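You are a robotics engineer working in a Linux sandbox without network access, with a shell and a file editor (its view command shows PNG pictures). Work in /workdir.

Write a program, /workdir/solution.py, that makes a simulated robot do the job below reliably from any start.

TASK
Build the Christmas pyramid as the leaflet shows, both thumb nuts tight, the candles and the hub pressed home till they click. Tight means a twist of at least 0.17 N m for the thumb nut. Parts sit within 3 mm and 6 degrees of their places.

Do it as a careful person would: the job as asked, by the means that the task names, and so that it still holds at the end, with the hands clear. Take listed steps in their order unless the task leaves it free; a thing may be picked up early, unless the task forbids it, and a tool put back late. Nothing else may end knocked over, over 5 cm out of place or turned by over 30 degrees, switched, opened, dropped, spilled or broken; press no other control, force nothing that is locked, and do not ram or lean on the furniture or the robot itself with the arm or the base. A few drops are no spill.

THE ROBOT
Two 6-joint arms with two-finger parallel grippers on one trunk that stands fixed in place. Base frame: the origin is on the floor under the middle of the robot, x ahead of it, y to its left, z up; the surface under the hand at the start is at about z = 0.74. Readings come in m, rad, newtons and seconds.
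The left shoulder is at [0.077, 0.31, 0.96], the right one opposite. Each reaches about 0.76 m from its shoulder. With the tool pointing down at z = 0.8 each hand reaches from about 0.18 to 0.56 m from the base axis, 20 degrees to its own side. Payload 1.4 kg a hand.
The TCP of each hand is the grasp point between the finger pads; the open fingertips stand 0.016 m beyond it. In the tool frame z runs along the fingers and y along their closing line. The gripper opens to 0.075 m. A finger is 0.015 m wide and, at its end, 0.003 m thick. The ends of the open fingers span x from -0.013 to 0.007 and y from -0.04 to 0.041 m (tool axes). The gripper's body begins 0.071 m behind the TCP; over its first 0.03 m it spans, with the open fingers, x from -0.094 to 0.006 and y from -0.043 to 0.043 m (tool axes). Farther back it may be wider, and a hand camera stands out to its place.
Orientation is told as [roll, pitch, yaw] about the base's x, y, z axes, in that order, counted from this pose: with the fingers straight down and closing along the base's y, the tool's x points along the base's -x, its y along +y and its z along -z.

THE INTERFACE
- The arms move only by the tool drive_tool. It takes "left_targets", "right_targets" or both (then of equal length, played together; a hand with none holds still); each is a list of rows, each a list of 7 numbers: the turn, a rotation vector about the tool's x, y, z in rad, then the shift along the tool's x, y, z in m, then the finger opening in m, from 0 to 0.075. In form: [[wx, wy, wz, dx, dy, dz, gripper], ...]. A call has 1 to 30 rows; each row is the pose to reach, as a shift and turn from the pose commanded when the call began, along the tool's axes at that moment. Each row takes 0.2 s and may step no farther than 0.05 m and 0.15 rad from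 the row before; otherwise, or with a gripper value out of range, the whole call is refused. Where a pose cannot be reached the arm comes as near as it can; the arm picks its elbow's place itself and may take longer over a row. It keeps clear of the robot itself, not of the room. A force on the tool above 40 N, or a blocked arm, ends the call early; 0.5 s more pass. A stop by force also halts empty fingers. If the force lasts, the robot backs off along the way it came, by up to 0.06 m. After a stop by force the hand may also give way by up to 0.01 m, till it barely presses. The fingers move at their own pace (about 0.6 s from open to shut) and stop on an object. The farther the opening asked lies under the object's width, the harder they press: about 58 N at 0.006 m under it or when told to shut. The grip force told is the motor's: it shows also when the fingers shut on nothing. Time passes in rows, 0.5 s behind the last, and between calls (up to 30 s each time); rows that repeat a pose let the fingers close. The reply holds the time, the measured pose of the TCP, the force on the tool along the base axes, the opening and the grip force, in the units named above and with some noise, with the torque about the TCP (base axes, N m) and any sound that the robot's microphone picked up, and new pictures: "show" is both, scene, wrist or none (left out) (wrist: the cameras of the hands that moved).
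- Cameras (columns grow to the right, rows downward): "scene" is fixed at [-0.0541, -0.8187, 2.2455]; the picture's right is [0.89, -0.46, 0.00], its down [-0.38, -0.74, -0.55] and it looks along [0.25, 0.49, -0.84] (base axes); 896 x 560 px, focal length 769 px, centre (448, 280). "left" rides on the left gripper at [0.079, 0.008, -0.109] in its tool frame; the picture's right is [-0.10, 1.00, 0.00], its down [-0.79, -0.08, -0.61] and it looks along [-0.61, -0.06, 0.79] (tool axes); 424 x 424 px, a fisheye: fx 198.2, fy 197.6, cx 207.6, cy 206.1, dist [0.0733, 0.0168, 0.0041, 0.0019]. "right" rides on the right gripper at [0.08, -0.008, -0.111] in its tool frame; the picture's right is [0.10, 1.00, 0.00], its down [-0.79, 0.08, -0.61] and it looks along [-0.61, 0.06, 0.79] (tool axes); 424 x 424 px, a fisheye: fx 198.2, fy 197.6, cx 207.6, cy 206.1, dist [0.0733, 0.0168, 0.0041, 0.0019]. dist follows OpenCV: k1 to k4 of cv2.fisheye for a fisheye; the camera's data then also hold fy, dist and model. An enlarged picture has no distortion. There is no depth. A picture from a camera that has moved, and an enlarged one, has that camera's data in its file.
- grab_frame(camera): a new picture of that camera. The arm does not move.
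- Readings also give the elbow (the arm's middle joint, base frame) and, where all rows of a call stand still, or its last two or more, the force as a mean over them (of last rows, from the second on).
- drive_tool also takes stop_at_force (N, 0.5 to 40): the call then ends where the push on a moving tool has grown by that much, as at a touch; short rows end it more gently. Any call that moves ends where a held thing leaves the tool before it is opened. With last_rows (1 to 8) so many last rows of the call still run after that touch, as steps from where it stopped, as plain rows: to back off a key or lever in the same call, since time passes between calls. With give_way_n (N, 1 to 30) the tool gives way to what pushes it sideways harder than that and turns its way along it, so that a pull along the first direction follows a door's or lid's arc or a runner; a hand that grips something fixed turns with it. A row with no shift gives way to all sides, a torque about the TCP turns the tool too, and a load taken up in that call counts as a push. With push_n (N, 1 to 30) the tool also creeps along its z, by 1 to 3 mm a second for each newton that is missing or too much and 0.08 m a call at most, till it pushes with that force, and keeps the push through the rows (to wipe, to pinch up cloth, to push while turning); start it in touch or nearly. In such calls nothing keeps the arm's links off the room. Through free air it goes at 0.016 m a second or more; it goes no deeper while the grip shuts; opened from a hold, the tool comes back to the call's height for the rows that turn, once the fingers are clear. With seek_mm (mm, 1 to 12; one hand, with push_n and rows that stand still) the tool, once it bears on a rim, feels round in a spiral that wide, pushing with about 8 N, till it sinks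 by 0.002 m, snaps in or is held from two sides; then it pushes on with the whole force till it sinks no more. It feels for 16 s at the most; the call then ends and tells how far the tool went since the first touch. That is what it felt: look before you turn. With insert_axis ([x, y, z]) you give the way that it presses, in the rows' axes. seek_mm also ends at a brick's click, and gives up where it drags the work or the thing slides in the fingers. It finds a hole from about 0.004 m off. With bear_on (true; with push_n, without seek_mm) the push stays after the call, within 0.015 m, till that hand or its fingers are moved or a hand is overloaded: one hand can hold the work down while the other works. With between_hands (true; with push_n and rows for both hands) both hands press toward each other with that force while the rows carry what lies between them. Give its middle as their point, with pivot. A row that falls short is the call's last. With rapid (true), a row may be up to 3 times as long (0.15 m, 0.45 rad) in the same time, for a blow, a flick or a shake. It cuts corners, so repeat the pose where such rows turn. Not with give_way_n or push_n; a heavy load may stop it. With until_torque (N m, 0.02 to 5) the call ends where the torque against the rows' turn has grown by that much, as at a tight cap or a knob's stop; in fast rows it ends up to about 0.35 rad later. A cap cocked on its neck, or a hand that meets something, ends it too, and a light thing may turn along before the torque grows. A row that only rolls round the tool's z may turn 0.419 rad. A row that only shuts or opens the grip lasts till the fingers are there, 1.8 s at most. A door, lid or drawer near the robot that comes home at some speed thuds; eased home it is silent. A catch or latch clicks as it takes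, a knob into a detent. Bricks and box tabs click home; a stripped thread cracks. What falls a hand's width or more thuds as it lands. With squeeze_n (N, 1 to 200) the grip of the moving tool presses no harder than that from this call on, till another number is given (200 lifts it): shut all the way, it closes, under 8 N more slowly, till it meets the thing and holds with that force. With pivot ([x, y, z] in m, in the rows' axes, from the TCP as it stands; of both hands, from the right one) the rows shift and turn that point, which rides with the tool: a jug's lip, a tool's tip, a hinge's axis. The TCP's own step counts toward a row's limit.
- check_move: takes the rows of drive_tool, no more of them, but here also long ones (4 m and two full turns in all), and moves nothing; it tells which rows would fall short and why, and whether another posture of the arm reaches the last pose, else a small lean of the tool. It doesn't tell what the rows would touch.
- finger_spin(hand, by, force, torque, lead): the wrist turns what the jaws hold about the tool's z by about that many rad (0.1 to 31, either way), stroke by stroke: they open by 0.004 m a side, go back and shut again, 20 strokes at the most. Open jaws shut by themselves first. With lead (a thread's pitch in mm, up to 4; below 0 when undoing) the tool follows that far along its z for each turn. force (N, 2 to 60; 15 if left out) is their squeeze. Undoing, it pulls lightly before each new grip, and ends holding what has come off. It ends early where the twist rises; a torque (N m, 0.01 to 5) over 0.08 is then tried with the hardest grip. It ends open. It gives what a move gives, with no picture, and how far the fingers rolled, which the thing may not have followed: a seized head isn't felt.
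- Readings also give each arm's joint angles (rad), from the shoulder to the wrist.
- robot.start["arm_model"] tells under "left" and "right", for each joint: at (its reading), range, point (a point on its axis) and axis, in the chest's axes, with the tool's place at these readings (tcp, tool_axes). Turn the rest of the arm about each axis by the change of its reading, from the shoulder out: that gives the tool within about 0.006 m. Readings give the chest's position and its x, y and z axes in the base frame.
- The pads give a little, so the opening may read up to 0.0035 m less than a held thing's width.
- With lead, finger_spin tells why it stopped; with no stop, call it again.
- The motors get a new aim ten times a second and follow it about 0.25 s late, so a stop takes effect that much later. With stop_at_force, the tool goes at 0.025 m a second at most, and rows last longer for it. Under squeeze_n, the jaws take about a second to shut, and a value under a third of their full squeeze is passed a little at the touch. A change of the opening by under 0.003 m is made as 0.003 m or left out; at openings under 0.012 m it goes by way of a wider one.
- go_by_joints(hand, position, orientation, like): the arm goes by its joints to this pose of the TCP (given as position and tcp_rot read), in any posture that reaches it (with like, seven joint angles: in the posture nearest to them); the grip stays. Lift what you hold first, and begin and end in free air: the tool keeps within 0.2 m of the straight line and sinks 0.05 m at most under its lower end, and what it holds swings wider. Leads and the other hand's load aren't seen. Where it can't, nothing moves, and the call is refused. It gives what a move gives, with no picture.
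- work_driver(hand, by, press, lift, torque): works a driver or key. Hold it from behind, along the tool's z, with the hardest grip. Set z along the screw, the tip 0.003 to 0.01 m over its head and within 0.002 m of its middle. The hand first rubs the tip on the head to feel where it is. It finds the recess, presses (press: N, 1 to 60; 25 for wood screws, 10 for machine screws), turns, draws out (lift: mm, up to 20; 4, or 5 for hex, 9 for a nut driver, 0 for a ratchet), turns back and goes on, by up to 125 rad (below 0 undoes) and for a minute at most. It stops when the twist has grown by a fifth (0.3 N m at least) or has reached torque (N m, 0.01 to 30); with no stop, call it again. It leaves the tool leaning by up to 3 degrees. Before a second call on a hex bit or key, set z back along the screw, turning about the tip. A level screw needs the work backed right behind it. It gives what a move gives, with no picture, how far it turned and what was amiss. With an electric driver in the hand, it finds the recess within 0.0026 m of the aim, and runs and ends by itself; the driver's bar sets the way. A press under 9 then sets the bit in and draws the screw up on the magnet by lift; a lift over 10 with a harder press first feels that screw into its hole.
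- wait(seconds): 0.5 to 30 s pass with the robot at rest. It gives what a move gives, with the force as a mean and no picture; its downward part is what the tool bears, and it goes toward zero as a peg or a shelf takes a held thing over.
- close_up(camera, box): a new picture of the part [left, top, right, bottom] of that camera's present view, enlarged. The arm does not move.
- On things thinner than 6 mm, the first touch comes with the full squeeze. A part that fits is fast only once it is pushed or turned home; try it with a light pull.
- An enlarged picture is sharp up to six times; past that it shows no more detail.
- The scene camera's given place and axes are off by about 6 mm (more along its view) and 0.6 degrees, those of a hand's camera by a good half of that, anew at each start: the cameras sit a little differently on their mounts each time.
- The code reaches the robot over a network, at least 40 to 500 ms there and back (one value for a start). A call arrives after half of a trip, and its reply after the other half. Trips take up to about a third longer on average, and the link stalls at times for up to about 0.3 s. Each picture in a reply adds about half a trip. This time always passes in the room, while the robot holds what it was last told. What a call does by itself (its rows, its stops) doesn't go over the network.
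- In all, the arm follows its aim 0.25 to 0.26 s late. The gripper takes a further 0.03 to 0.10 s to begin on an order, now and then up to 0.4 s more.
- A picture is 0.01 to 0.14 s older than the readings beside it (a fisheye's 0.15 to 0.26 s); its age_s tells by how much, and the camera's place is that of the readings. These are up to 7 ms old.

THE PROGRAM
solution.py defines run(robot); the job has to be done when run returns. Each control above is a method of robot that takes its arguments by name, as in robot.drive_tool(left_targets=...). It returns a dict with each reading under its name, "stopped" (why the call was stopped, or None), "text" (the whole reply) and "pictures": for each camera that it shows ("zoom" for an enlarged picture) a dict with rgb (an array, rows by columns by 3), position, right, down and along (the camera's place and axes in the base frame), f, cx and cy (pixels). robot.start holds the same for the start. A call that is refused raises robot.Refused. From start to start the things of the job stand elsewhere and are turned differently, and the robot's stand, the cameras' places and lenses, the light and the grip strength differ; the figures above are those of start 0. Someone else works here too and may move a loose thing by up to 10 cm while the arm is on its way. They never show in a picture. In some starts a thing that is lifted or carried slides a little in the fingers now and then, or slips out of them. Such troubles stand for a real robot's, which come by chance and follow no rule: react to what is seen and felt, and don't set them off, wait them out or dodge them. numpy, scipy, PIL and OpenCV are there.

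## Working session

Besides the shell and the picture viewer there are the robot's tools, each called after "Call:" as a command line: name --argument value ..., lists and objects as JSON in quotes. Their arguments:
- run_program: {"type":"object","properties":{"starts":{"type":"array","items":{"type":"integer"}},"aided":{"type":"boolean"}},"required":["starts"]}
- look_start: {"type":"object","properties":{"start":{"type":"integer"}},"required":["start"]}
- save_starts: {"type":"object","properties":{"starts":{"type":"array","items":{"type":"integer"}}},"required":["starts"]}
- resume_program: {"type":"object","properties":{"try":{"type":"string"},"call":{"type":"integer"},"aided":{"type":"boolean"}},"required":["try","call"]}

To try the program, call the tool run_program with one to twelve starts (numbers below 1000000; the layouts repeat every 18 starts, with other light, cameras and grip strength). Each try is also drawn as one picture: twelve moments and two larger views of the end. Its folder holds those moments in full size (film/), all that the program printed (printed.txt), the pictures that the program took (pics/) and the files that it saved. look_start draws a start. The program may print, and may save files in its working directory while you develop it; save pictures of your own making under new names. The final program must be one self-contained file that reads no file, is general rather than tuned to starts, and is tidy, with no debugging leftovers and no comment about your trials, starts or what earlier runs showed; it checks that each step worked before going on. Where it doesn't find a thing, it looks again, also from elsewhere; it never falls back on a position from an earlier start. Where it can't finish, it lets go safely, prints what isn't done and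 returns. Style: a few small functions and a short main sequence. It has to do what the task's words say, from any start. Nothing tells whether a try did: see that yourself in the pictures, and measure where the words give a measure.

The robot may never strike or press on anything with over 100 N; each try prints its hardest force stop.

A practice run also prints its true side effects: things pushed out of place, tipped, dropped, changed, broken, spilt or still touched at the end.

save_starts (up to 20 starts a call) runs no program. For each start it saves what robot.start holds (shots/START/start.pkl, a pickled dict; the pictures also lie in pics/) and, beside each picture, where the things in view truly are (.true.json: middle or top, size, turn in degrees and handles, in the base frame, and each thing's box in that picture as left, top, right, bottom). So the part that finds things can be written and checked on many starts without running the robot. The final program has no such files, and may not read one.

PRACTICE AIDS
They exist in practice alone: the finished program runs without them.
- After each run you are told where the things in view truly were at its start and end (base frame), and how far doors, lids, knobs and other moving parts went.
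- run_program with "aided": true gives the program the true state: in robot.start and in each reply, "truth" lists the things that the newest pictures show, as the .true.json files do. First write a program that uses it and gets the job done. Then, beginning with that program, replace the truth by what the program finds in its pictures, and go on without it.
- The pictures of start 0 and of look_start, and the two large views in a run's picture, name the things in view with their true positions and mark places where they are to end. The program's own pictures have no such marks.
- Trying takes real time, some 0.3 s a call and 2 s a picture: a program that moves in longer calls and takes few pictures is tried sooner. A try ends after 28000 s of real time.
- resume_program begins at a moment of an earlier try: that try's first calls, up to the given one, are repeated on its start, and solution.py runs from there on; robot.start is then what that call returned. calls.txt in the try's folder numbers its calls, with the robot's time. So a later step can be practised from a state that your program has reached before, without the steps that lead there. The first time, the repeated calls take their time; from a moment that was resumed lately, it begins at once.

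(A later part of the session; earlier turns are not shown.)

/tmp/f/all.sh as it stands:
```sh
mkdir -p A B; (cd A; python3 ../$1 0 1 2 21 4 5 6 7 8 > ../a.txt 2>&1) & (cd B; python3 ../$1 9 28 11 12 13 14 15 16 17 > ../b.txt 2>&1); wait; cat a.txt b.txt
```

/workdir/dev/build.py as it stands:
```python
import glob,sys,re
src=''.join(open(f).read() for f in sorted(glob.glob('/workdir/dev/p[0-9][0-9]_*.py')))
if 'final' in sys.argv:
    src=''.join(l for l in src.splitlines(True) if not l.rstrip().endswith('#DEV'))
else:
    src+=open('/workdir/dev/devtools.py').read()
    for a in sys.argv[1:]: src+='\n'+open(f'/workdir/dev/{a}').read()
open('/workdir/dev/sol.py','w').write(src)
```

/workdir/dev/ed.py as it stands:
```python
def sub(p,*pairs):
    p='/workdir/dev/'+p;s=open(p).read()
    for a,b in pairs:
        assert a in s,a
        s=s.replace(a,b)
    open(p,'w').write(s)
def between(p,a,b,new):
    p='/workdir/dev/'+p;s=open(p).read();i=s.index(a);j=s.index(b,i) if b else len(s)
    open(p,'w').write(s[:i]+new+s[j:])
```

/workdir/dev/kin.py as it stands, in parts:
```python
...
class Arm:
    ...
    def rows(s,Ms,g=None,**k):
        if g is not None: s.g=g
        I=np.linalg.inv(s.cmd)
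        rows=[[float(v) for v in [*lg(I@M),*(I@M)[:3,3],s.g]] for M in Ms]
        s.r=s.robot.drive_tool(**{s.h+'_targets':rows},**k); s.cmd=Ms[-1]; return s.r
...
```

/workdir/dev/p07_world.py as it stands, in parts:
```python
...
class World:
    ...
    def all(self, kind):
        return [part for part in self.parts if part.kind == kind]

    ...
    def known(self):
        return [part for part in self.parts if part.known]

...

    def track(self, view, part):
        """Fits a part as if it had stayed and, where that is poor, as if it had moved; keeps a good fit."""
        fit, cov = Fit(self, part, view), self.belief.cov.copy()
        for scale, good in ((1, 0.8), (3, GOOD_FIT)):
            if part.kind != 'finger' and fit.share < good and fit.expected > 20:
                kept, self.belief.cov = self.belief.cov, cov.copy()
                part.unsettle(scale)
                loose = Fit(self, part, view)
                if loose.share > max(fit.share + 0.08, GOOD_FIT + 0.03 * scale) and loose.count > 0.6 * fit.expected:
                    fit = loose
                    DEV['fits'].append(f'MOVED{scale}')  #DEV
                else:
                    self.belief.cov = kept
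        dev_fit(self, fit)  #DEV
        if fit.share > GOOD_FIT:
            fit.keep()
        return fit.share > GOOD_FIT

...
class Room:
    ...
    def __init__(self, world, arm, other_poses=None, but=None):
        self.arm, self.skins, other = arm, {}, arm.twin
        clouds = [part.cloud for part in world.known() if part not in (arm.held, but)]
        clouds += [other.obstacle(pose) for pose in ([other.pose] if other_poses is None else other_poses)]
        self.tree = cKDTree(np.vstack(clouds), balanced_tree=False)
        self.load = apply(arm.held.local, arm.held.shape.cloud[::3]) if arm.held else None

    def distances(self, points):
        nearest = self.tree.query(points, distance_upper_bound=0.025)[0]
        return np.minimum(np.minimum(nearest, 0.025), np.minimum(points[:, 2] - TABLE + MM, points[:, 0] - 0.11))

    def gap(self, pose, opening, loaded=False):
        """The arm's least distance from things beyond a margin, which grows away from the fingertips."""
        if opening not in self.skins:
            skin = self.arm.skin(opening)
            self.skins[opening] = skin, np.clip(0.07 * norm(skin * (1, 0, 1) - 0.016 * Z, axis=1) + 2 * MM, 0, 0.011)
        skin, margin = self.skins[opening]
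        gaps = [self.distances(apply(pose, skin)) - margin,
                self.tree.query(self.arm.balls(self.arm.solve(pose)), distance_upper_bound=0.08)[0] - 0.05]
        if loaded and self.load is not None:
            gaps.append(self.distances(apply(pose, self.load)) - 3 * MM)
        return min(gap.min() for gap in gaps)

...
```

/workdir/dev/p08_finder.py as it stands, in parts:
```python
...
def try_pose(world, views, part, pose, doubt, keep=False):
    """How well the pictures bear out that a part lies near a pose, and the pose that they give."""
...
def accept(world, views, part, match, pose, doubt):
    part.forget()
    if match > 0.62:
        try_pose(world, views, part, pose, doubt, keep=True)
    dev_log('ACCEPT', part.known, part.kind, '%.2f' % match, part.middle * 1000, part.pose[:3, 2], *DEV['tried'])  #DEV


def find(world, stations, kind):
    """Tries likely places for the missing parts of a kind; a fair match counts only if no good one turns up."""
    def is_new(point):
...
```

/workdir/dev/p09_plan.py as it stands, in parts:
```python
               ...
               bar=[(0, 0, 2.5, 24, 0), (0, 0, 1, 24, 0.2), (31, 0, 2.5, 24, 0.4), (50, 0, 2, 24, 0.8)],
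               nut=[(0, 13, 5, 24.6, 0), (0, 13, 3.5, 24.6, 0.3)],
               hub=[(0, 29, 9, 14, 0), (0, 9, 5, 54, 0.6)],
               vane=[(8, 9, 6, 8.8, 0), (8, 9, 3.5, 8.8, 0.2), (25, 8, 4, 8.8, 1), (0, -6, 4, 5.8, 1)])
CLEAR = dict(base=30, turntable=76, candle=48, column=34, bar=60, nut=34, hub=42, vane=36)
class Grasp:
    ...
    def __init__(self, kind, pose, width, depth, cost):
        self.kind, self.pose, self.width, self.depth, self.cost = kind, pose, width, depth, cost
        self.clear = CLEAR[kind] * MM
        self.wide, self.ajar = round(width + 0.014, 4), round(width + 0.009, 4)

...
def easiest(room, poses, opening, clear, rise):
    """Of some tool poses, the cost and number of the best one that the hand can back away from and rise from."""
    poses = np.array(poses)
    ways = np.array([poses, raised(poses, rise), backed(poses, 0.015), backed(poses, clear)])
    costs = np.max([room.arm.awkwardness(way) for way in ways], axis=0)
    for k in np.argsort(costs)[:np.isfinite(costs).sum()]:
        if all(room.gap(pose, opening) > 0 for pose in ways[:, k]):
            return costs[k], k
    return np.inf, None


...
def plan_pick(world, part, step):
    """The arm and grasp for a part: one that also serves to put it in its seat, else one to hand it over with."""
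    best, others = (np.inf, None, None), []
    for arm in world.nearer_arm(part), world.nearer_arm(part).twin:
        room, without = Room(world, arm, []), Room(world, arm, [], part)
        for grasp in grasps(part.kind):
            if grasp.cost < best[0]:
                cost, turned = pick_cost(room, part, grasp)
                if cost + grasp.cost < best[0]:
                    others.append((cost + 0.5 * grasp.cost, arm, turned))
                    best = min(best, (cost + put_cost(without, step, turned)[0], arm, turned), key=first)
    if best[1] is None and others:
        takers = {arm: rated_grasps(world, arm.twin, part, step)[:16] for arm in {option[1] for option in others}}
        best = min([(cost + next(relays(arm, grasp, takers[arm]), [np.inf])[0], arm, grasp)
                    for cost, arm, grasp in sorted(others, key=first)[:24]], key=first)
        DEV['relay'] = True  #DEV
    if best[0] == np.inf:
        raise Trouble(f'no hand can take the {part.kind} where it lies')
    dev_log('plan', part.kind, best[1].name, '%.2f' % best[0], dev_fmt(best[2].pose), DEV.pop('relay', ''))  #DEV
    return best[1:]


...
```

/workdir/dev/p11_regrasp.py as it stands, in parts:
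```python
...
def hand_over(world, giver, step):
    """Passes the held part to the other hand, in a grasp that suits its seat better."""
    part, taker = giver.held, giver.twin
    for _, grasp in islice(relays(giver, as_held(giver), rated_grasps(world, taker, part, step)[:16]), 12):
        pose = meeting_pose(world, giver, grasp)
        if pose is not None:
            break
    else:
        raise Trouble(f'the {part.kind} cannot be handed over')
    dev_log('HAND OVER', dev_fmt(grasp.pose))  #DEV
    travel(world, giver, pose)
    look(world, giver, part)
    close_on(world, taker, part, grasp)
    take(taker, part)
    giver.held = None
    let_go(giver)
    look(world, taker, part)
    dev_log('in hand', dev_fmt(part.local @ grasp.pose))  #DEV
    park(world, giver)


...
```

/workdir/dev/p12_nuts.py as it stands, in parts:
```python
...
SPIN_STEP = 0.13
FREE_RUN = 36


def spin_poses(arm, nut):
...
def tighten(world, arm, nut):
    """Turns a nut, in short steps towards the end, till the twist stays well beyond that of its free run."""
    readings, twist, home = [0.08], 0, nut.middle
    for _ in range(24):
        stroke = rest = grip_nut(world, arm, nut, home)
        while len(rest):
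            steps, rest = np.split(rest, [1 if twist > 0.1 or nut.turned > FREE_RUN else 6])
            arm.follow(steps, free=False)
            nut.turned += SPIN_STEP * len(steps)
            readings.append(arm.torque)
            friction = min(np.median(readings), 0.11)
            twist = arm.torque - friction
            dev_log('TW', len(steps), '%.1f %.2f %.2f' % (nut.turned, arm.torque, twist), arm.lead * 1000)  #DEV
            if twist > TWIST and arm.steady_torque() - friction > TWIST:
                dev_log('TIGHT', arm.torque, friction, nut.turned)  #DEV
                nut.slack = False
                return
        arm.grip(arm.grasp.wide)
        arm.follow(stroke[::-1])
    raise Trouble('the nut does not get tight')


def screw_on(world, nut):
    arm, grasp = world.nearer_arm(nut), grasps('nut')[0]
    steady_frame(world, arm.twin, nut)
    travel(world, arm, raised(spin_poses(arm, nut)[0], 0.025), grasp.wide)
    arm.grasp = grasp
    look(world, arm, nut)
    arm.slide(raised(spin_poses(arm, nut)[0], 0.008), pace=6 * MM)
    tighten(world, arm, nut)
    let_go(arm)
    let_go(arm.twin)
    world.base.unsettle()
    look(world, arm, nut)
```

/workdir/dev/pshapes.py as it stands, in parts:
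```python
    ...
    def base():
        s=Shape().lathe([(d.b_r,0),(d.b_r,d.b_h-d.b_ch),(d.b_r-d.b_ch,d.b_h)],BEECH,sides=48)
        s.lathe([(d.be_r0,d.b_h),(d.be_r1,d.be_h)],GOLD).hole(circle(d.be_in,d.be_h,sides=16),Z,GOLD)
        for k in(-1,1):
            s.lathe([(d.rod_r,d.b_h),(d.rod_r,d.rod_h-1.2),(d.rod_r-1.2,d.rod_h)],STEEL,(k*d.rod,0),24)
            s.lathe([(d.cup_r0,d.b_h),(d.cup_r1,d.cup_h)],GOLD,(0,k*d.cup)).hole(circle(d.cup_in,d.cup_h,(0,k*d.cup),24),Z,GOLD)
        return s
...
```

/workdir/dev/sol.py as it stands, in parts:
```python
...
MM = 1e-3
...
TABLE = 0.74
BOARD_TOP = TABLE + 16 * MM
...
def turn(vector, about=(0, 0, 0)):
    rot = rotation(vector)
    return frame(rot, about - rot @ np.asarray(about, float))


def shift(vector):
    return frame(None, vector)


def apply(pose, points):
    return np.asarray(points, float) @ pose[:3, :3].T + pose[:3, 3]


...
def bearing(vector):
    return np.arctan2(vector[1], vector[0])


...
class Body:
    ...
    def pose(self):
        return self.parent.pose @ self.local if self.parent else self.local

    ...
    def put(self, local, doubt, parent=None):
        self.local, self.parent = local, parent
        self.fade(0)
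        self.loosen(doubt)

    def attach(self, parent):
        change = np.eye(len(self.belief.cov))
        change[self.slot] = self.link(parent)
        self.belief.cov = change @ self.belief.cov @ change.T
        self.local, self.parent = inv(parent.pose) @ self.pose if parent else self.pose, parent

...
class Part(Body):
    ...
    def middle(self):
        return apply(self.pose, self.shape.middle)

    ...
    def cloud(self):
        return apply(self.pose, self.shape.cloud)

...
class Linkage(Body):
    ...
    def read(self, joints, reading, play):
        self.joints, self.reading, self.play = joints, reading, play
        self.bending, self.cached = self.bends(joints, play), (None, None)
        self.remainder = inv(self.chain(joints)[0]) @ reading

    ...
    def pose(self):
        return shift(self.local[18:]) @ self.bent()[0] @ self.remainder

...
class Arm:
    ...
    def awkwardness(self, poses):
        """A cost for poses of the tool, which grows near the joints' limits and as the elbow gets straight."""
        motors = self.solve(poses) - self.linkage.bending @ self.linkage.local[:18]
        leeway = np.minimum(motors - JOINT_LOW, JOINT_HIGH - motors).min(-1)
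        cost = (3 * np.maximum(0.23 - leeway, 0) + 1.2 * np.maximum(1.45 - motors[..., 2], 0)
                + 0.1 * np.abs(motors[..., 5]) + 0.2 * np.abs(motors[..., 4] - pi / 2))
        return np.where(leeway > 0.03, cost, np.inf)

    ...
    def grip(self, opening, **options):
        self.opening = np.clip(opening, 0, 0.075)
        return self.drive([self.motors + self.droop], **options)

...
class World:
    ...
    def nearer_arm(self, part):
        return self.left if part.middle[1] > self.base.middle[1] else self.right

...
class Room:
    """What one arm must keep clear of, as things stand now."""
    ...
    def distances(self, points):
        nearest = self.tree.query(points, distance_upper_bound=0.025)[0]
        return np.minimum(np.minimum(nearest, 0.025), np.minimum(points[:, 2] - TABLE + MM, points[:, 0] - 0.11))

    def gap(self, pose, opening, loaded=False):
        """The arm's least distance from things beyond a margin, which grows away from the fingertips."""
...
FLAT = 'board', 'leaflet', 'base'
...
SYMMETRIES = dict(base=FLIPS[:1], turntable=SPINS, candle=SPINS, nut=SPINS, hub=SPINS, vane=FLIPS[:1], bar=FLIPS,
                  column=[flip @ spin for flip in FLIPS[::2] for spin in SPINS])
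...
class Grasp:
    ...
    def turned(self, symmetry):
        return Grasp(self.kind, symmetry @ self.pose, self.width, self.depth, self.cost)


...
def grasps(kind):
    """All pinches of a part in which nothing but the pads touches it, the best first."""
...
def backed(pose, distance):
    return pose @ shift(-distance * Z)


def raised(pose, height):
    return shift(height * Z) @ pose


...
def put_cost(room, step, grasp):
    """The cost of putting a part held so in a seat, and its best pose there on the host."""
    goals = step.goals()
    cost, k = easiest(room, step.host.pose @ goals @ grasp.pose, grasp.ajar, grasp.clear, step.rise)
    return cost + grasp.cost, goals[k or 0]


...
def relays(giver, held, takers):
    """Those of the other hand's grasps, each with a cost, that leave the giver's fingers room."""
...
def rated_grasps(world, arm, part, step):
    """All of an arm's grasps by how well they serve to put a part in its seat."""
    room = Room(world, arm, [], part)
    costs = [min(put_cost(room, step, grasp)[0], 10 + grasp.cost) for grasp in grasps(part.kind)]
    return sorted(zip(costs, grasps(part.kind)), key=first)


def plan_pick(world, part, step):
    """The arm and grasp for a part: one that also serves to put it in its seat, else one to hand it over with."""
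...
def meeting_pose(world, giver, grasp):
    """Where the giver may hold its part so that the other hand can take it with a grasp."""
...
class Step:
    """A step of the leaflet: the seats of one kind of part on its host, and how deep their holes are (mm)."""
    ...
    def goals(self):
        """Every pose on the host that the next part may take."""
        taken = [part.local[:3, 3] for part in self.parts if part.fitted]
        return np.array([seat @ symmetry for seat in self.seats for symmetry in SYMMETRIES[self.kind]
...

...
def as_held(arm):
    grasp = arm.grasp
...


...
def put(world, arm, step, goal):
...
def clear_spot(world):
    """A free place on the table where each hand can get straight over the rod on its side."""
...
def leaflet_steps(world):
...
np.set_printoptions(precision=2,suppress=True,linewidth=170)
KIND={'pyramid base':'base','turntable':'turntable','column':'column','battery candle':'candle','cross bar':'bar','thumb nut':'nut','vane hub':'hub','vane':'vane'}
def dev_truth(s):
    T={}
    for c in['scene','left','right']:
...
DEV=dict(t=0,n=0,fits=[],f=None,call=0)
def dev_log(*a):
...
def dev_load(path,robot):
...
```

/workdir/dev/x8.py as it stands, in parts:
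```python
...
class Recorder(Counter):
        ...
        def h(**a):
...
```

```bash
cd /tmp/f; cat > p.py <<'E'
exec(open('/workdir/dev/xf.py').read())
import sys
DEV['quiet']=1
def hold(arm,part,g):
    part.attach(arm.hand);part.local=inv(g.pose);arm.held=part;arm.grasp=g
def trial(w,step,part):
    t=time.time();old=part.pose.copy();out='%s(%.0f,%.0f|%.0f)'%(part.kind[:4],*part.middle[:2]*1000,degrees(np.arccos(part.pose[2,2])));goal=None
    try:
        arm,g=plan_pick(w,part,step);out+=' %s%.1f'%(arm.name[0],arm.awkwardness(part.pose@g.pose));hold(arm,part,g)
        for _ in range(4):
            cost,goal=put_cost(Room(w,arm),step,as_held(arm))
            if cost<np.inf: out+=' put %.1f'%cost;break
            for _,g in islice(relays(arm,as_held(arm),rated_grasps(w,arm.twin,part,step)[:16]),12):
                if meeting_pose(w,arm,g) is not None: break
            else: out+=' NO MEETING';break
            arm.held=None;arm=arm.twin;hold(arm,part,g);out+=' >'+arm.name[0]
        arm.held=None
    except Trouble as e: out+=' NOPICK'
    part.put(old,np.zeros(6))
    return out+' %.0fs'%(time.time()-t),goal
for s in map(int,sys.argv[1:]):
    s%=18;w=dev_load('/tmp/f/w%02d.pkl'%s,None);steps=leaflet_steps(w);spot=clear_spot(w);O=['start %d spot %s'%(s,spot[:2,3]*1000)]
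    O.append(trial(w,Step(w,'base',w.table,[spot],0),w.base)[0]);w.base.local=spot;w.base.fitted=True
    for step in steps[1:]:
        for part in sorted(step.parts,key=lambda part:(part.kind=='vane' and part.pose[2,2]>0,norm(part.middle-w.base.middle))):
            if part.kind=='vane':
                facing=w.right.linkage.shoulder-step.host.middle;a=min([bearing(facing@(step.host.pose@goal)[:3,:3]) for goal in step.goals()],key=abs)
                if abs(a)>radians(33): tt=step.host.parent;tt.local=tt.local@turn(Z*np.sign(a)*(abs(a)-radians(12)))
            if part.kind=='nut':
                tr=min([t for t in dev_truth(s) if t['name']=='thumb nut'],key=lambda t:norm(part.middle-t['centre']))
                if tr['tilt']>20:
                    for yaw in (0,90,180,270)[:1 if tr['tilt']>170 else 4]:
                        R=turn(Z*radians(yaw))@turn(Y*radians(tr['tilt']));part.local=shift(part.middle)@R@shift(-part.shape.middle);O.append('\n   '+trial(w,step,part)[0])
            o,goal=trial(w,step,part)
            if '>' in o or 'NO' in o or float(o.split()[-2])>1.3 or float(o.split()[1][1:])>.9: O.append('\n   '+o)
            part.put(step.goals()[0] if goal is None else goal,np.zeros(6),step.host);part.fitted=True
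    print(*O,flush=True)
E
time bash all.sh p.py
```

```text
start 0 spot [358. -20.] base(419,25|0) l0.1 put 0.1 1s 
   nut(629,-142|90) NOPICK 1s 
   nut(629,-142|90) NOPICK 1s 
   nut(629,-142|90) r0.7 put 1.4 1s 
   nut(629,-142|90) NOPICK 1s 
   nut(629,-142|90) NOPICK 1s 
   vane(462,-316|6) NOPICK 0s
start 1 spot [362.   8.] base(542,30|0) r0.9 put 0.4 0s 
   vane(618,-177|11) NOPICK 0s
start 2 spot [350.  36.] base(443,51|0) l0.1 put 0.1 0s 
   vane(322,-78|161) NOPICK 0s 
   vane(360,-269|0) NOPICK 1s
start 3 spot [358.  28.] base(423,11|0) l0.1 put 0.1 0s
start 4 spot [346.  40.] base(505,21|0) l0.2 put 0.4 1s
start 5 spot [362.  -8.] base(458,16|0) r0.1 put 0.4 1s 
   vane(356,-187|1) r0.3 put 1.6 0s
start 6 spot [398.  64.] base(450,117|0) l0.2 put 0.1 1s 
   nut(631,-2|180) l0.5 >r put 0.5 2s 
   nut(631,-2|180) l0.5 >r put 0.5 2s 
   nut(669,-149|90) NOPICK 1s 
   nut(669,-149|90) NOPICK 1s 
   nut(669,-149|90) NOPICK 1s 
   nut(669,-149|90) NOPICK 1s 
   nut(669,-149|90) NOPICK 1s 
   vane(393,-79|0) NOPICK 0s
start 7 spot [410.   0.] base(499,36|0) l0.3 put 0.2 1s 
   bar(415,256|0) l0.1 >r put 1.1 4s 
   nut(613,-48|90) NOPICK 1s 
   nut(613,-48|90) NOPICK 1s 
   nut(613,-48|90) r1.5 put 1.4 1s 
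   nut(613,-48|90) NOPICK 1s 
   nut(613,-48|90) NOPICK 1s 
   nut(578,-380|90) NOPICK 1s 
   nut(578,-380|90) r1.0 put 1.3 1s 
   nut(578,-380|90) r0.0 put 1.1 0s 
   nut(578,-380|90) NOPICK 3s 
   nut(578,-380|90) NOPICK 3s 
   hub(653,-194|0) r0.1 put 1.4 0s 
   vane(389,-149|0) r0.2 put 1.6 0s 
   vane(478,-169|1) NOPICK 0s 
   vane(546,-168|5) NOPICK 0s 
   vane(379,-280|33) NOPICK 1s
start 8 spot [362. -12.] base(405,-5|0) r0.0 put 0.1 0s 
   vane(295,-180|32) NOPICK 0s
start 9 spot [350.  36.] base(477,105|0) l0.1 put 0.1 1s 
   vane(330,-302|136) NOPICK 0s 
   vane(349,-112|0) NOPICK 0s 
   vane(417,-113|0) NOPICK 0s
start 10 spot [358.  28.] base(399,36|0) r0.3 put 0.1 1s 
   bar(326,234|0) NOPICK 1s
start 11 spot [358. -20.] base(524,-13|0) r0.5 put 0.4 0s 
   bar(388,196|3) NOPICK 1s 
   nut(586,-153|90) NOPICK 1s 
   nut(586,-153|90) NOPICK 2s 
   nut(586,-153|90) r0.3 put 1.4 1s 
   nut(586,-153|90) r1.7 put 1.2 1s 
   nut(586,-153|90) r1.7 put 1.2 1s 
   hub(591,-357|0) r1.6 put 0.6 0s
start 12 spot [402. -28.] base(450,-66|0) r0.4 put 0.1 1s 
   hub(629,-396|0) NOPICK 0s 
   vane(554,-249|4) r1.0 put 0.6 0s 
   vane(551,-352|5) r1.0 put 0.6 0s
start 13 spot [330. -56.] base(437,-75|0) r0.0 put 0.1 0s 
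   bar(315,253|0) l0.0 >r put 0.5 4s 
   nut(489,-156|90) NOPICK 3s 
   nut(489,-156|90) l1.0 put 1.1 1s 
   nut(489,-156|90) r0.1 put 1.0 1s 
   nut(489,-156|90) r0.2 put 1.4 2s 
   nut(489,-156|90) r0.2 put 1.4 2s 
   vane(231,-237|163) NOPICK 0s 
   vane(434,-377|7) NOPICK 0s
start 14 spot [398.   0.] base(488,32|0) r0.5 put 0.4 1s 
   bar(389,246|0) l0.6 put 1.5 1s 
   nut(684,-156|180) NOPICK 0s 
   nut(684,-156|180) NOPICK 0s 
   vane(462,-157|0) NOPICK 0s
start 15 spot [346.  60.] base(499,79|0) l0.2 put 0.4 1s 
   bar(325,361|1) NOPICK 1s 
   nut(641,-138|90) NOPICK 1s 
   nut(641,-138|90) NOPICK 1s 
   nut(641,-138|90) r1.0 put 1.4 1s 
   nut(641,-138|90) NOPICK 1s 
   nut(641,-138|90) NOPICK 1s
start 16 spot [390.  40.] base(482,81|0) l0.4 put 0.1 1s 
   nut(667,-77|90) NOPICK 1s 
   nut(667,-77|90) NOPICK 1s 
   nut(667,-77|90) NOPICK 1s 
   nut(667,-77|90) NOPICK 1s 
   nut(667,-77|90) NOPICK 1s 
   hub(612,-240|0) r0.1 put 1.4 0s 
   vane(503,-102|7) NOPICK 1s 
   vane(437,-207|8) NOPICK 1s
start 17 spot [362. -16.] base(443,-3|0) r0.1 put 0.1 0s 
   bar(321,255|0) l0.1 >r put 0.7 4s 
   nut(570,-121|137) NOPICK 1s 
   nut(570,-121|137) r0.9 >l put 0.2 4s 
   nut(570,-121|137) r0.8 >l put 0.6 2s 
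   nut(570,-121|137) NOPICK 3s 
   nut(570,-121|137) NOPICK 3s
real	1m30.597s
user	2m39.947s
sys	0m0.277s
```

```bash
cd /tmp/f; cat > q.py <<'E'
exec(open('/workdir/dev/xf.py').read())
DEV['quiet']=1
def why(w,part,arm):
    room=Room(w,arm,[]);rows=[]
    for g in grasps(part.kind):
        poses=np.array([part.pose@g.turned(sy).pose for sy in SYMMETRIES[part.kind]])
        ways=np.array([poses, raised(poses, .03), backed(poses, 0.015), backed(poses, g.clear)])
        costs=np.max([arm.awkwardness(x) for x in ways],axis=0)
        for k in np.flatnonzero(np.isfinite(costs)):
            if poses[k][2,2]>-.3: continue
            skin=arm.skin(g.wide);margin=np.clip(0.07 * norm(skin * (1, 0, 1) - 0.016 * Z, axis=1) + 2 * MM, 0, 0.011)
            P=apply(poses[k],skin);d=room.distances(P)-margin;i=d.argmin()
            rows.append((min(room.gap(p,g.wide) for p in ways[:,k]),d[i],costs[k],g.cost,skin[i],P[i],poses[k]))
    rows.sort(key=lambda r:-r[0]);print(part.kind,part.middle*1000,'low',part.cloud[:,2].min(),len(rows))
    for r in rows[:3]: print('   gap %.1f %.1f awk %.1f gc %.1f'%(r[0]*1000,r[1]*1000,r[2],r[3]),r[4]*1000,r[5]*1000,'z',r[6][:3,2],'x',r[6][:3,0])
def near(w,x,y): return min(w.parts,key=lambda p:norm(p.middle[:2]-np.array([x,y])*MM)+(p.kind in FLAT))
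for s,x,y in [(0,462,-316),(1,618,-177),(2,322,-78),(9,349,-112),(10,326,234),(11,388,196),(12,629,-396),(13,231,-237),(7,379,-280),(8,295,-180),(9,330,-302),(14,684,-156)]:
    w=dev_load('/tmp/f/w%02d.pkl'%s,None);w.base.local=clear_spot(w);p=near(w,x,y);print(s,end=' ');why(w,p,w.nearer_arm(p))
for s,x,y in [(0,629,-142),(16,667,-77)]:
  for yaw in (0,45,90,135):
    w=dev_load('/tmp/f/w%02d.pkl'%s,None);w.base.local=clear_spot(w);p=near(w,x,y);p.local=shift(np.r_[p.middle[:2],.7523])@turn(Z*radians(yaw))@turn(Y*pi/2)@shift(-p.shape.middle);print(s,yaw,end=' ');why(w,p,w.nearer_arm(p))
E
python3 q.py
```

```text
0 vane [ 462.33 -316.5   760.21] low 0.7424426530311514 24
   gap 0.1 0.1 awk 0.2 gc 0.2 [ -5.5 -14.1  16. ] [ 472.67 -275.97  757.72] z [-0.1  -0.02 -1.  ] x [ 0.09 -1.    0.01]
   gap 0.1 0.1 awk 0.1 gc 0.2 [ 6.  14.1 16. ] [ 472.62 -275.47  757.71] z [-0.1  -0.02 -1.  ] x [-0.09  1.   -0.01]
   gap -0.2 -0.2 awk 0.2 gc 0.5 [-5.5 14.1 16. ] [ 473.44 -285.86  756.53] z [-0.12  0.24 -0.96] x [-0.06  0.97  0.25]
1 vane [ 618.05 -177.41  750.53] low 0.7403762354136116 17
   gap -1.2 -1.2 awk 1.6 gc 0.5 [-5.5 11.4 16. ] [ 602.73 -201.21  754.36] z [ 0.14  0.33 -0.94] x [-0.1  -0.94 -0.34]
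   gap -1.4 -1.4 awk 1.0 gc 1.0 [-1.67 14.1  16.  ] [ 599.35 -204.61  755.94] z [ 0.16  0.56 -0.82] x [-0.06 -0.82 -0.57]
   gap -1.5 -1.5 awk 1.0 gc 0.8 [-5.5 11.4 16. ] [ 602.64 -200.46  756.35] z [ 0.16  0.56 -0.82] x [-0.06 -0.82 -0.57]
2 vane [321.65 -78.29 750.86] low 0.7398429952526175 12
   gap -1.1 -1.1 awk 0.1 gc 1.4 [  6.  -14.1  16. ] [351.61 -81.84 740.37] z [-0.08  0.31 -0.95] x [-0.96 -0.26 -0.  ]
   gap -2.2 -2.2 awk 0.3 gc 1.4 [ -5.5 -14.1  16. ] [361.54 -78.69 739.14] z [-0.33  0.23 -0.92] x [-0.91 -0.33  0.24]
   gap -2.4 -2.4 awk 0.1 gc 1.4 [  6.  -14.1  16. ] [352.56 -81.1  739.01] z [ 0.17  0.36 -0.92] x [-0.95 -0.18 -0.25]
9 vane [ 348.6  -111.52  762.55] low 0.7454226355144145 12
   gap 0.7 0.7 awk 0.2 gc 0.7 [ 6.  11.4 16. ] [337.58 -80.88 759.33] z [ 0.01  0.5  -0.87] x [-0.01 -0.87 -0.5 ]
   gap 0.6 0.6 awk 0.3 gc 1.0 [  6.  -14.1  16. ] [363.1 -79.5 758.8] z [ 0.01  0.71 -0.71] x [-0.   -0.71 -0.71]
   gap -0.9 -0.9 awk 0.2 gc 0.5 [  6.  -14.1  16. ] [363.1  -79.93 757.32] z [ 0.01  0.5  -0.87] x [-0.01 -0.87 -0.5 ]
10 bar [325.55 234.14 759.67] low 0.7545649902441411 208
   gap -0.1 -0.1 awk 0.1 gc 0.2 [-5.5  20.93 16.  ] [307.16 245.53 758.55] z [ 0.01 -0.   -1.  ] x [-0.29 -0.96  0.  ]
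   gap -0.1 -0.1 awk 0.1 gc 0.2 [-5.5  20.93 16.  ] [307.16 245.53 758.55] z [ 0.01 -0.   -1.  ] x [-0.29 -0.96  0.  ]
   gap -0.1 -0.1 awk 0.1 gc 1.4 [-5.5  20.93 16.  ] [307.16 245.53 758.55] z [ 0.01 -0.   -1.  ] x [-0.29 -0.96  0.  ]
11 bar [387.96 196.22 760.22] low 0.7545296331690646 184
   gap -0.3 -0.3 awk 0.3 gc 0.2 [-5.5 21.7 16. ] [366.04 200.37 758.07] z [ 0.05  0.   -1.  ] x [ 0.06 -1.   -0.  ]
   gap -0.3 -0.3 awk 0.3 gc 0.2 [-5.5 21.7 16. ] [366.04 200.37 758.07] z [ 0.05  0.   -1.  ] x [ 0.06 -1.   -0.  ]
   gap -0.3 -0.3 awk 0.3 gc 1.4 [-5.5 21.7 16. ] [366.04 200.37 758.07] z [ 0.05  0.   -1.  ] x [ 0.06 -1.   -0.  ]
12 hub [ 628.93 -395.52  778.63] low 0.7536691224784309 31
   gap -0.3 -0.3 awk 0.5 gc 1.1 [ 6.   36.31 16.  ] [ 634.08 -359.57  755.4 ] z [ 0.49 -0.11 -0.86] x [-0.84  0.18 -0.51]
   gap -0.5 -0.5 awk 0.8 gc 1.4 [ 6.15 36.23 13.  ] [ 600.23 -373.5   756.83] z [ 0.48  0.52 -0.71] x [-0.47 -0.53 -0.71]
   gap -0.6 -0.6 awk 0.7 gc 1.1 [ 4.36 36.7  16.  ] [ 652.75 -367.57  756.38] z [ 0.38 -0.34 -0.86] x [-0.64  0.58 -0.51]
13 vane [ 230.86 -237.22  749.35] low 0.7376870325914621 23
   gap -3.1 -3.1 awk 0.5 gc 1.4 [ 6.  14.1 16. ] [ 249.16 -200.1   738.28] z [-0.3   0.03 -0.95] x [ 0.17  0.98 -0.02]
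   gap -4.1 -4.1 awk 0.2 gc 1.4 [-5.5 14.1 16. ] [ 246.96 -210.3   737.24] z [-0.24  0.29 -0.93] x [0.24 0.94 0.23]
   gap -4.3 -4.3 awk 0.2 gc 1.4 [  6.  -14.1  16. ] [ 246.84 -210.77  737.13] z [-0.24  0.29 -0.93] x [-0.24 -0.94 -0.23]
7 vane [ 379.29 -279.74  753.94] low 0.7396305468672516 12
   gap 4.1 4.1 awk 0.2 gc 0.5 [  6.6 -11.4   4. ] [ 337.64 -272.14  769.21] z [ 0.08 -0.57 -0.82] x [-0.97  0.14 -0.19]
   gap 3.2 3.2 awk 0.2 gc 0.7 [ 6.  14.1 16. ] [ 345.99 -259.44  744.66] z [ 0.33 -0.59 -0.74] x [-0.92 -0.01 -0.39]
   gap 3.0 3.0 awk 0.2 gc 0.2 [-20.33  17.23  -4.67] [ 373.59 -251.63  761.7 ] z [-0.18 -0.52 -0.84] x [-0.96  0.28  0.03]
8 vane [ 295.25 -179.87  754.36] low 0.7400639596869709 12
   gap -5.3 1.8 awk 0.2 gc 0.2 [-98.  43. -89.] [347.64 -79.68 818.06] z [ 0.05 -0.53 -0.85] x [-0.99 -0.14  0.03]
   gap -7.5 2.2 awk 0.2 gc 0.0 [-98.  43. -89.] [347.76 -81.   815.93] z [ 0.05 -0.53 -0.85] x [-0.99 -0.14  0.03]
   gap -8.9 2.0 awk 0.2 gc 0.3 [ 100.    5. -134.] [ 122.97 -138.44  855.67] z [ 0.3  -0.47 -0.83] x [-0.94 -0.27 -0.19]
9 vane [ 330.28 -301.57  750.67] low 0.7402074153675785 9
   gap -5.3 -5.3 awk 0.2 gc 1.4 [ 6.  14.1 16. ] [ 290.25 -306.09  736.09] z [ 0.18 -0.68 -0.71] x [-0.97 -0.25 -0.  ]
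   gap -6.4 -6.4 awk 0.2 gc 1.4 [ 6.  14.1 16. ] [ 291.58 -306.78  735.07] z [ 0.42 -0.59 -0.69] x [-0.89 -0.42 -0.19]
   gap -7.1 -7.1 awk 0.2 gc 1.2 [ 6.  14.1 16. ] [ 290.7  -307.78  734.3 ] z [ 0.18 -0.68 -0.71] x [-0.97 -0.25 -0.  ]
14 nut [ 684.04 -156.2   752.17] low 0.7395993973016702 26
   gap -1.3 -1.3 awk 0.8 gc 1.5 [ 100.     -3.67 -108.  ] [ 564.8  -256.87  765.08] z [ 0.56  0.44 -0.7 ] x [-0.54 -0.45 -0.71]
   gap -2.3 -2.3 awk 0.8 gc 1.2 [ 100.    5. -108.] [ 560.2  -249.46  763.95] z [ 0.56  0.44 -0.7 ] x [-0.54 -0.45 -0.71]
   gap -3.2 -3.2 awk 1.8 gc 1.2 [ 100.  -21. -108.] [ 609.55 -293.63  764.61] z [ 0.42  0.57 -0.7 ] x [-0.41 -0.57 -0.71]
0 0 nut [ 628.54 -142.05  752.3 ] low 0.74 44
   gap 4.6 4.6 awk 0.7 gc 1.5 [ 3.85 19.3   7.  ] [ 622.95 -122.75  755.14] z [ 0.5   0.   -0.87] x [-0.87  0.   -0.5 ]
   gap 3.5 3.5 awk 0.7 gc 1.2 [  6. -22.  16.] [ 626.34 -164.05  744.97] z [ 0.5   0.   -0.87] x [-0.87  0.   -0.5 ]
   gap -0.6 -0.6 awk 0.5 gc 1.5 [  6. -22.  16.] [ 625.59 -161.73  740.78] z [ 0.5   0.22 -0.84] x [-0.87  0.13 -0.48]
0 45 nut [ 628.54 -142.05  752.3 ] low 0.74 46
   gap 1.8 1.8 awk 0.9 gc 1.5 [ -5.5  -21.61  16.  ] [ 648.78 -152.37  752.02] z [ 0.35  0.35 -0.87] x [-0.61 -0.61 -0.5 ]
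   gap 0.3 0.3 awk 0.9 gc 1.2 [ -5.5  -21.61  16.  ] [ 649.31 -151.84  750.72] z [ 0.35  0.35 -0.87] x [-0.61 -0.61 -0.5 ]
   gap -0.6 -0.6 awk 0.5 gc 1.5 [ 6. 22. 16.] [ 612.53 -130.21  740.78] z [ 0.51  0.2  -0.84] x [-0.52 -0.7  -0.48]
0 90 nut [ 628.54 -142.05  752.3 ] low 0.74 90
   gap 0.4 0.4 awk 1.2 gc 1.5 [ 6. 22. 16.] [ 608.56 -146.44  741.84] z [ 0.25  0.26 -0.93] x [ 0.07 -0.97 -0.25]
   gap 0.2 0.2 awk 0.9 gc 1.5 [ 4.36 22.   16.  ] [ 650.37 -136.43  755.82] z [ 0.25  0.26 -0.93] x [-0.07  0.97  0.25]
   gap 0.0 0.0 awk 1.0 gc 1.2 [ 6. 22. 16.] [ 651.08 -135.55  753.16] z [ 0.26 -0.   -0.97] x [ 0.  1. -0.]
0 135 nut [ 628.54 -142.05  752.3 ] low 0.74 82
   gap 0.6 0.6 awk 1.6 gc 1.3 [  2.71 -22.    16.  ] [ 646.64 -129.04  750.63] z [ 0.35 -0.35 -0.87] x [ 0.61 -0.61  0.5 ]
   gap 0.6 0.6 awk 1.1 gc 1.5 [-5.5 22.  16. ] [ 610.92 -152.72  741.97] z [ 0.36 -0.01 -0.93] x [ 0.64 -0.73  0.25]
   gap 0.4 0.4 awk 1.2 gc 1.5 [  6. -22.  16.] [ 610.6  -152.36  741.84] z [ 0.36 -0.01 -0.93] x [-0.64  0.73 -0.25]
16 0 nut [667.34 -77.49 752.3 ] low 0.74 31
   gap -5.3 -5.3 awk 1.4 gc 1.5 [  6. -22.  16.] [664.4  -93.53 736.08] z [ 0.5   0.43 -0.75] x [-0.87  0.25 -0.43]
   gap -6.5 -6.5 awk 1.5 gc 1.2 [  6. -22.  16.] [665.15 -92.88 734.95] z [ 0.5   0.43 -0.75] x [-0.87  0.25 -0.43]
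   gap -7.3 -7.3 awk 0.8 gc 1.2 [ 100.  -21. -108.] [512.99 -98.49 765.74] z [ 0.71  0.   -0.71] x [-0.71  0.   -0.71]
16 45 nut [667.34 -77.49 752.3 ] low 0.74 30
   gap 0.1 0.1 awk 0.9 gc 1.5 [ 100.    5. -108.] [ 553.91 -183.85  766.8 ] z [ 0.5   0.5  -0.71] x [-0.5  -0.5  -0.71]
   gap -1.0 -1.0 awk 0.9 gc 1.2 [ 100.    5. -108.] [ 554.66 -183.1   765.74] z [ 0.5   0.5  -0.71] x [-0.5  -0.5  -0.71]
   gap -1.7 -1.7 awk 0.5 gc 1.5 [ 100.    5. -108.] [ 551.38 -181.32  765.01] z [ 0.63  0.37 -0.68] x [-0.37 -0.63 -0.68]
16 90 nut [667.34 -77.49 752.3 ] low 0.74 58
   gap -4.4 -4.4 awk 1.0 gc 1.5 [ 6. 22. 16.] [650.76 -81.88 737.03] z [ 0.48  0.26 -0.84] x [ 0.13 -0.97 -0.22]
   gap -4.5 -4.5 awk 1.1 gc 1.5 [-65.   -37.65 -44.  ] [ 606.49 -141.99  782.41] z [ 0.5  -0.   -0.87] x [ 0.  1. -0.]
   gap -5.3 -5.3 awk 0.8 gc 1.5 [ 6. 22. 16.] [651.31 -80.44 736.08] z [ 0.43  0.5  -0.75] x [ 0.25 -0.87 -0.43]
16 135 nut [667.34 -77.49 752.3 ] low 0.74 59
   gap -3.2 -3.2 awk 1.4 gc 1.5 [ 6. 22. 16.] [659.   -93.62 738.27] z [ 0.35  0.35 -0.87] x [ 0.71 -0.71  0.  ]
   gap -4.2 -4.2 awk 0.9 gc 1.5 [-5.5 22.  16. ] [652.1  -85.8  737.14] z [ 0.52  0.16 -0.84] x [ 0.59 -0.77  0.22]
   gap -4.4 -4.4 awk 1.1 gc 1.5 [  6. -22.  16.] [651.8  -85.41 737.03] z [ 0.52  0.16 -0.84] x [-0.59  0.77 -0.22]
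```

```bash
cd /workdir/dev; export PYTHONPATH=$PYTHONPATH:/workdir/dev; python3 - <<'E'
from ed import *
sub('p07_world.py',("    def track(self, view, part):",'''    def floor(self, points):
        """The height of the table or the board under each point."""
        over = [(np.abs(apply(inv(board.pose), points)[:, :2]) < (0.14, 0.105)).all(1) for board in self.all('board')]
        return np.where(np.any(over, axis=0), BOARD_TOP, TABLE)

    def track(self, view, part):'''),
("        self.arm, self.skins, other = arm, {}, arm.twin\n","        self.arm, self.floor, self.skins, other = arm, world.floor, {}, arm.twin\n"),
("""        return np.minimum(np.minimum(nearest, 0.025), np.minimum(points[:, 2] - TABLE + MM, points[:, 0] - 0.11))
""","""        return np.min([nearest, points[:, 2] - self.floor(points) + MM, points[:, 0] - 0.11], axis=0).clip(None, 0.025)
"""),
("    def gap(self, pose, opening, loaded=False):","    def gap(self, pose, opening, loaded=False, care=1):"),
("self.distances(apply(pose, skin)) - margin,","self.distances(apply(pose, skin)) - care * margin,"),
("""        clouds = [part.cloud for part in world.known() if part not in (arm.held, but)]
""","""        clouds = [part.cloud for part in world.known() if part not in (arm.held, but)]
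        clouds = [cloud[cloud[:, 2] < BOARD_TOP - 3 * MM] if np.ptp(cloud[:, 2]) < 0.02 and len(cloud) > 5000 else cloud for cloud in clouds] #DEV
"""))
s=open('p07_world.py').read();s=''.join(l for l in s.splitlines(True) if 'len(cloud) > 5000' not in l);open('p07_world.py','w').write(s)
sub('p09_plan.py',("""    for k in np.argsort(costs)[:np.isfinite(costs).sum()]:
        if all(room.gap(pose, opening) > 0 for pose in ways[:, k]):
            return costs[k], k
    return np.inf, None
""","""    costs[(poses[:, 2, :3] @ room.arm.skin(opening)[::5].T).min(1) + poses[:, 2, 3] < TABLE - MM] = np.inf
    for care, k in product((1, 0.4), np.argsort(costs)[:np.isfinite(costs).sum()]):
        if all(room.gap(pose, opening, care=care) > 0 for pose in ways[:, k]):
            return costs[k] + 1.3 * (1 - care), k
    return np.inf, None
"""),
("round(width + 0.014, 4), round(width + 0.009, 4)","round(width + 0.011, 4), round(width + 0.008, 4)"),
("nut=[(0, 13, 5, 24.6, 0), (0, 13, 3.5, 24.6, 0.3)],","nut=[(0, 13, 5, 24.6, 0), (0, 13, 2.5, 24.6, 0.4)],"),
("hub=[(0, 29, 9, 14, 0), (0, 9, 5, 54, 0.6)],","hub=[(0, 29, 9, 14, 0), (0, 32, 8, 14, 0.15), (0, 35, 5, 14, 0.4), (0, 9, 5, 54, 0.7)],"),
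("vane=[(8, 9, 6, 8.8, 0), (8, 9, 3.5, 8.8, 0.2), (25, 8, 4, 8.8, 1), (0, -6, 4, 5.8, 1)])",
"vane=[(8, 9, 5.5, 8.8, 0), (8, 11, 3.5, 8.8, 0.3), (24, 10, 3.5, 8.8, 1), (24, 5, 3, 8.8, 1),\n                     (8, 5, 3, 8.8, 1.2), (0, -7, 3.5, 5.8, 1)])"),
("rated_grasps(world, arm.twin, part, step)[:16]","rated_grasps(world, arm.twin, part, step)"))
sub('p11_regrasp.py',("rated_grasps(world, taker, part, step)[:16]","rated_grasps(world, taker, part, step)"))
sub('p12_nuts.py',("arm.grip(arm.grasp.wide)","arm.grip(NUT_FREE)"),("0.025), grasp.wide)","0.025), NUT_FREE)"),("FREE_RUN = 36\n","FREE_RUN = 36\nNUT_FREE = 0.039\n"))
sub('p08_finder.py',("""        try_pose(world, views, part, pose, doubt, keep=True)
    dev_log('ACCEPT'""","""        try_pose(world, views, part, pose, doubt, keep=True)
    if part.known and part.kind in ('bar', 'nut', 'hub', 'vane'):
        points = part.cloud[part.shape.cloud[:, 2] > -5.5 * MM * (part.kind == 'bar') - 0.5 * MM]
        sunk = world.floor(points) - points[:, 2]
        part.local = shift(sunk[sunk < 5 * MM].max(initial=0) * Z) @ part.local
    dev_log('ACCEPT'"""))
E
python3 build.py; cd /tmp/f; python3 - <<'E'
s=open('p.py').read().replace('[:16]','').replace("steps=leaflet_steps(w);","""steps=leaflet_steps(w)
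    for part in w.parts:
        if part.kind in ('bar', 'nut', 'hub', 'vane'):
            points = part.cloud[part.shape.cloud[:, 2] > -5.5 * MM * (part.kind == 'bar') - 0.5 * MM];sunk = w.floor(points) - points[:, 2];part.local = shift(sunk[sunk < 5 * MM].max(initial=0) * Z) @ part.local
    """).replace("(0,90,180,270)[:1 if tr['tilt']>170 else 4]","(0,50,100,150,200,250,300)[:1 if tr['tilt']>170 else 9]").replace("shift(part.middle)@R","shift(np.r_[part.middle[:2],.7524])@R").replace("O.append('\\n   '+trial(w,step,part)[0])","O.append('\\n   '+trial(w,step,part)[0] if yaw==0 else '|'+trial(w,step,part)[0].split(')')[1])")
open('p.py','w').write(s)
E
time bash all.sh p.py
```

```text
start 0 spot [358. -20.] base(419,25|0) l0.1 put 0.1 2s 
   nut(629,-142|90) NOPICK 2s | NOPICK 3s | r1.5 put 2.0 0s | r0.6 put 1.0 0s | r0.6 put 1.4 0s | r0.6 put 1.8 0s | NOPICK 9s 
   nut(629,-142|90) NOPICK 9s
start 1 spot [362.   8.] base(542,30|0) r0.9 put 0.4 0s 
   vane(618,-177|11) NOPICK 0s
start 2 spot [350.  36.] base(443,51|0) l0.1 put 0.1 1s 
   vane(322,-78|161) r0.1 >l put 0.3 6s
start 3 spot [358.  28.] base(423,11|0) l0.1 put 0.1 1s
start 4 spot [346.  40.] base(505,21|0) l0.2 put 0.4 1s
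start 5 spot [362.  -8.] base(458,16|0) r0.1 put 0.4 1s
start 6 spot [398.  64.] base(450,117|0) l0.2 put 0.1 1s 
   nut(631,-2|180) r0.5 >l put 0.1 1s 
   nut(631,-2|180) r0.5 >l put 0.1 1s 
   nut(669,-149|90) NOPICK 0s | NOPICK 2s | NOPICK 0s | r1.0 put 1.4 0s | NOPICK 0s | r1.5 put 1.8 0s | NOPICK 0s 
   nut(669,-149|90) NOPICK 0s
start 7 spot [410.   0.] base(499,36|0) l0.3 put 0.2 1s 
   nut(613,-48|90) NOPICK 2s | NOPICK 3s | l0.9 put 1.5 0s | l0.6 put 1.5 0s | r0.9 put 1.4 0s | r0.7 put 1.8 0s | r0.6 put 2.0 0s 
   nut(613,-48|90) r0.6 put 2.0 0s 
   nut(578,-380|90) NOPICK 4s | r0.7 >l put 1.0 8s | r0.2 put 1.7 1s | r0.1 put 1.4 0s | r0.1 put 1.1 0s | r0.4 put 1.5 1s | NOPICK 4s 
   nut(578,-380|90) NOPICK 4s 
   vane(546,-168|5) r1.0 put 0.9 0s
start 8 spot [362. -12.] base(405,-5|0) r0.0 put 0.1 0s 
   vane(295,-180|32) l0.2 put 1.8 1s
start 9 spot [350.  36.] base(477,105|0) l0.1 put 0.1 1s 
   vane(330,-302|136) r0.2 >l put 0.2 4s
start 10 spot [358.  28.] base(399,36|0) r0.3 put 0.1 2s
start 11 spot [358. -20.] base(524,-13|0) r0.5 put 0.4 1s 
   nut(586,-153|90) NOPICK 4s | NOPICK 4s | r0.9 put 1.6 1s | r0.3 put 1.0 0s | r0.2 put 1.4 0s | r0.2 put 1.8 0s | r0.9 put 1.9 1s 
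   nut(586,-153|90) r0.9 put 1.9 1s
start 12 spot [402. -28.] base(450,-66|0) r0.4 put 0.1 2s 
   vane(554,-249|4) r1.0 put 0.4 1s 
   vane(551,-352|5) r1.0 put 0.4 1s
start 13 spot [330. -56.] base(437,-75|0) r0.0 put 0.1 0s 
   nut(489,-156|90) NOPICK 7s | NOPICK 6s | r0.3 put 1.5 1s | r0.1 put 1.5 0s | r0.0 put 1.4 0s | r0.2 put 1.4 0s | r0.4 put 1.5 1s 
   nut(489,-156|90) r0.4 put 1.5 1s 
   vane(231,-237|163) r0.3 >l put 0.5 3s
start 14 spot [398.   0.] base(488,32|0) r0.5 put 0.4 1s 
   nut(684,-156|180) r0.6 >l put 0.5 1s 
   nut(684,-156|180) r0.6 >l put 0.5 1s
start 15 spot [346.  60.] base(499,79|0) l0.2 put 0.4 1s 
   nut(641,-138|90) NOPICK 1s | NOPICK 3s | NOPICK 2s | r0.7 put 1.8 0s | r0.8 put 1.4 0s | r0.7 put 1.8 0s | NOPICK 5s 
   nut(641,-138|90) NOPICK 5s
start 16 spot [390.  40.] base(482,81|0) l0.4 put 0.1 1s 
   nut(667,-77|90) NOPICK 0s | NOPICK 1s | NOPICK 1s | r0.9 put 1.9 0s | NOPICK 0s | NOPICK 0s | NOPICK 1s 
   nut(667,-77|90) NOPICK 1s
start 17 spot [362. -16.] base(443,-3|0) r0.1 put 0.1 0s 
   nut(570,-121|137) r0.3 >l put 0.3 2s | r0.1 >l put 0.2 3s | r0.3 >l put 0.2 14s | NOPICK 7s | NOPICK 3s | r1.0 >l put 0.2 5s | r0.3 >l put 0.2 14s 
   nut(570,-121|137) r0.3 >l put 0.2 14s
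real	3m7.190s
user	5m7.765s
sys	0m0.376s
```

```bash
cd /workdir/dev; export PYTHONPATH=$PYTHONPATH:/workdir/dev; python3 - <<'E'
from ed import *
sub('p09_plan.py',("(0, 13, 2.5, 24.6, 0.4)],","(0, 13, 2.5, 24.6, 0.4), (0, 7, 3, 24.6, 1)],"))
E
python3 build.py; cd /tmp/f; cat > r.py <<'E'
exec(open('q.py').read().split('for s,x,y in')[0])
w=dev_load('/tmp/f/w01.pkl',None);w.base.local=clear_spot(w);p=near(w,618,-177);why(w,p,w.right);print(p.pose)
print([ (b.middle,degrees(bearing(b.pose[:,0]))) for b in w.all('board')], w.all('leaflet')[0].pose[:3,3])
for g in grasps('nut'):
    pitch=degrees(np.arctan2(-g.pose[0,2],-g.pose[2,2]))
    t=time.time();r=next(relays(w.right,g,[(h.cost,h) for h in grasps('nut') if -h.pose[2,2]>.8]),None)
    print('%.1f:%.0f'%(g.cost,pitch),r and '%.1f'%r[0],end=' | ')
E
python3 r.py; cd /workdir; python3 - <<'E'
import cv2
im=cv2.imread('shots/1/pics/000_scene.png');print(im.shape)
E
```

```text
vane [ 618.05 -177.41  750.53] low 0.7403762354136116 37
   gap -1.8 -1.8 awk 1.3 gc 0.6 [ -5.5 -12.6  16. ] [ 599.68 -212.94  756.01] z [ 0.11  0.07 -0.99] x [0.13 0.99 0.09]
   gap -2.8 -2.8 awk 1.7 gc 0.8 [ 6.  12.6 16. ] [ 599.92 -212.23  754.64] z [ 0.14  0.33 -0.94] x [-0.1  -0.94 -0.34]
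   gap -3.7 -3.7 awk 1.0 gc 1.1 [ 6.  12.6 16. ] [ 600.22 -210.73  753.68] z [ 0.16  0.56 -0.82] x [-0.06 -0.82 -0.57]
[[ 0.16 -0.99 -0.07  0.61]
 [ 0.97  0.14  0.19 -0.22]
 [-0.17 -0.1   0.98  0.75]
 [ 0.    0.    0.    1.  ]]
[(array([ 0.47, -0.23,  0.75]), np.float64(179.39128713898995)), (array([0.49, 0.26, 0.75]), np.float64(-1.499300946518638))] [0.7  0.01 0.74]
0.0:-0 None | 0.3:-15 None | 0.3:15 None | 0.4:-0 None | 0.5:-30 None | 0.5:30 None | 0.7:-15 None | 0.7:15 None | 0.8:-45 None | 0.8:45 None | 0.9:-30 None | 0.9:30 None | 1.0:-0 None | 1.0:-60 None | 1.0:60 None | 1.2:-45 None | 1.2:45 None | 1.2:-180 0.0 | 1.2:-165 0.3 | 1.2:-150 0.7 | 1.2:-135 None | 1.2:-120 None | 1.2:-105 None | 1.2:-90 None | 1.2:-75 None | 1.2:75 None | 1.2:90 None | 1.2:105 None | 1.2:120 0.7 | 1.2:135 0.0 | 1.2:150 0.0 | 1.2:165 0.0 | 1.3:-15 None | 1.3:15 None | 1.4:-60 None | 1.4:60 None | 1.5:-30 None | 1.5:30 None | 1.6:-180 0.0 | 1.6:-165 0.0 | 1.6:-150 0.7 | 1.6:-135 None | 1.6:-120 None | 1.6:-105 None | 1.6:-90 None | 1.6:-75 None | 1.6:75 None | 1.6:90 None | 1.6:105 None | 1.6:120 0.4 | 1.6:135 0.0 | 1.6:150 0.0 | 1.6:165 0.0 | 1.8:-45 None | 1.8:45 None | 2.0:-60 None | 2.0:60 None | 2.2:-180 0.0 | 2.2:-165 0.0 | 2.2:-150 0.0 | 2.2:-135 0.3 | 2.2:-120 None | 2.2:-105 None | 2.2:-90 None | 2.2:-75 None | 2.2:75 None | 2.2:90 0.7 | 2.2:105 0.3 | 2.2:120 0.0 | 2.2:135 0.0 | 2.2:150 0.0 | 2.2:165 0.0 | (560, 896, 3)
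```

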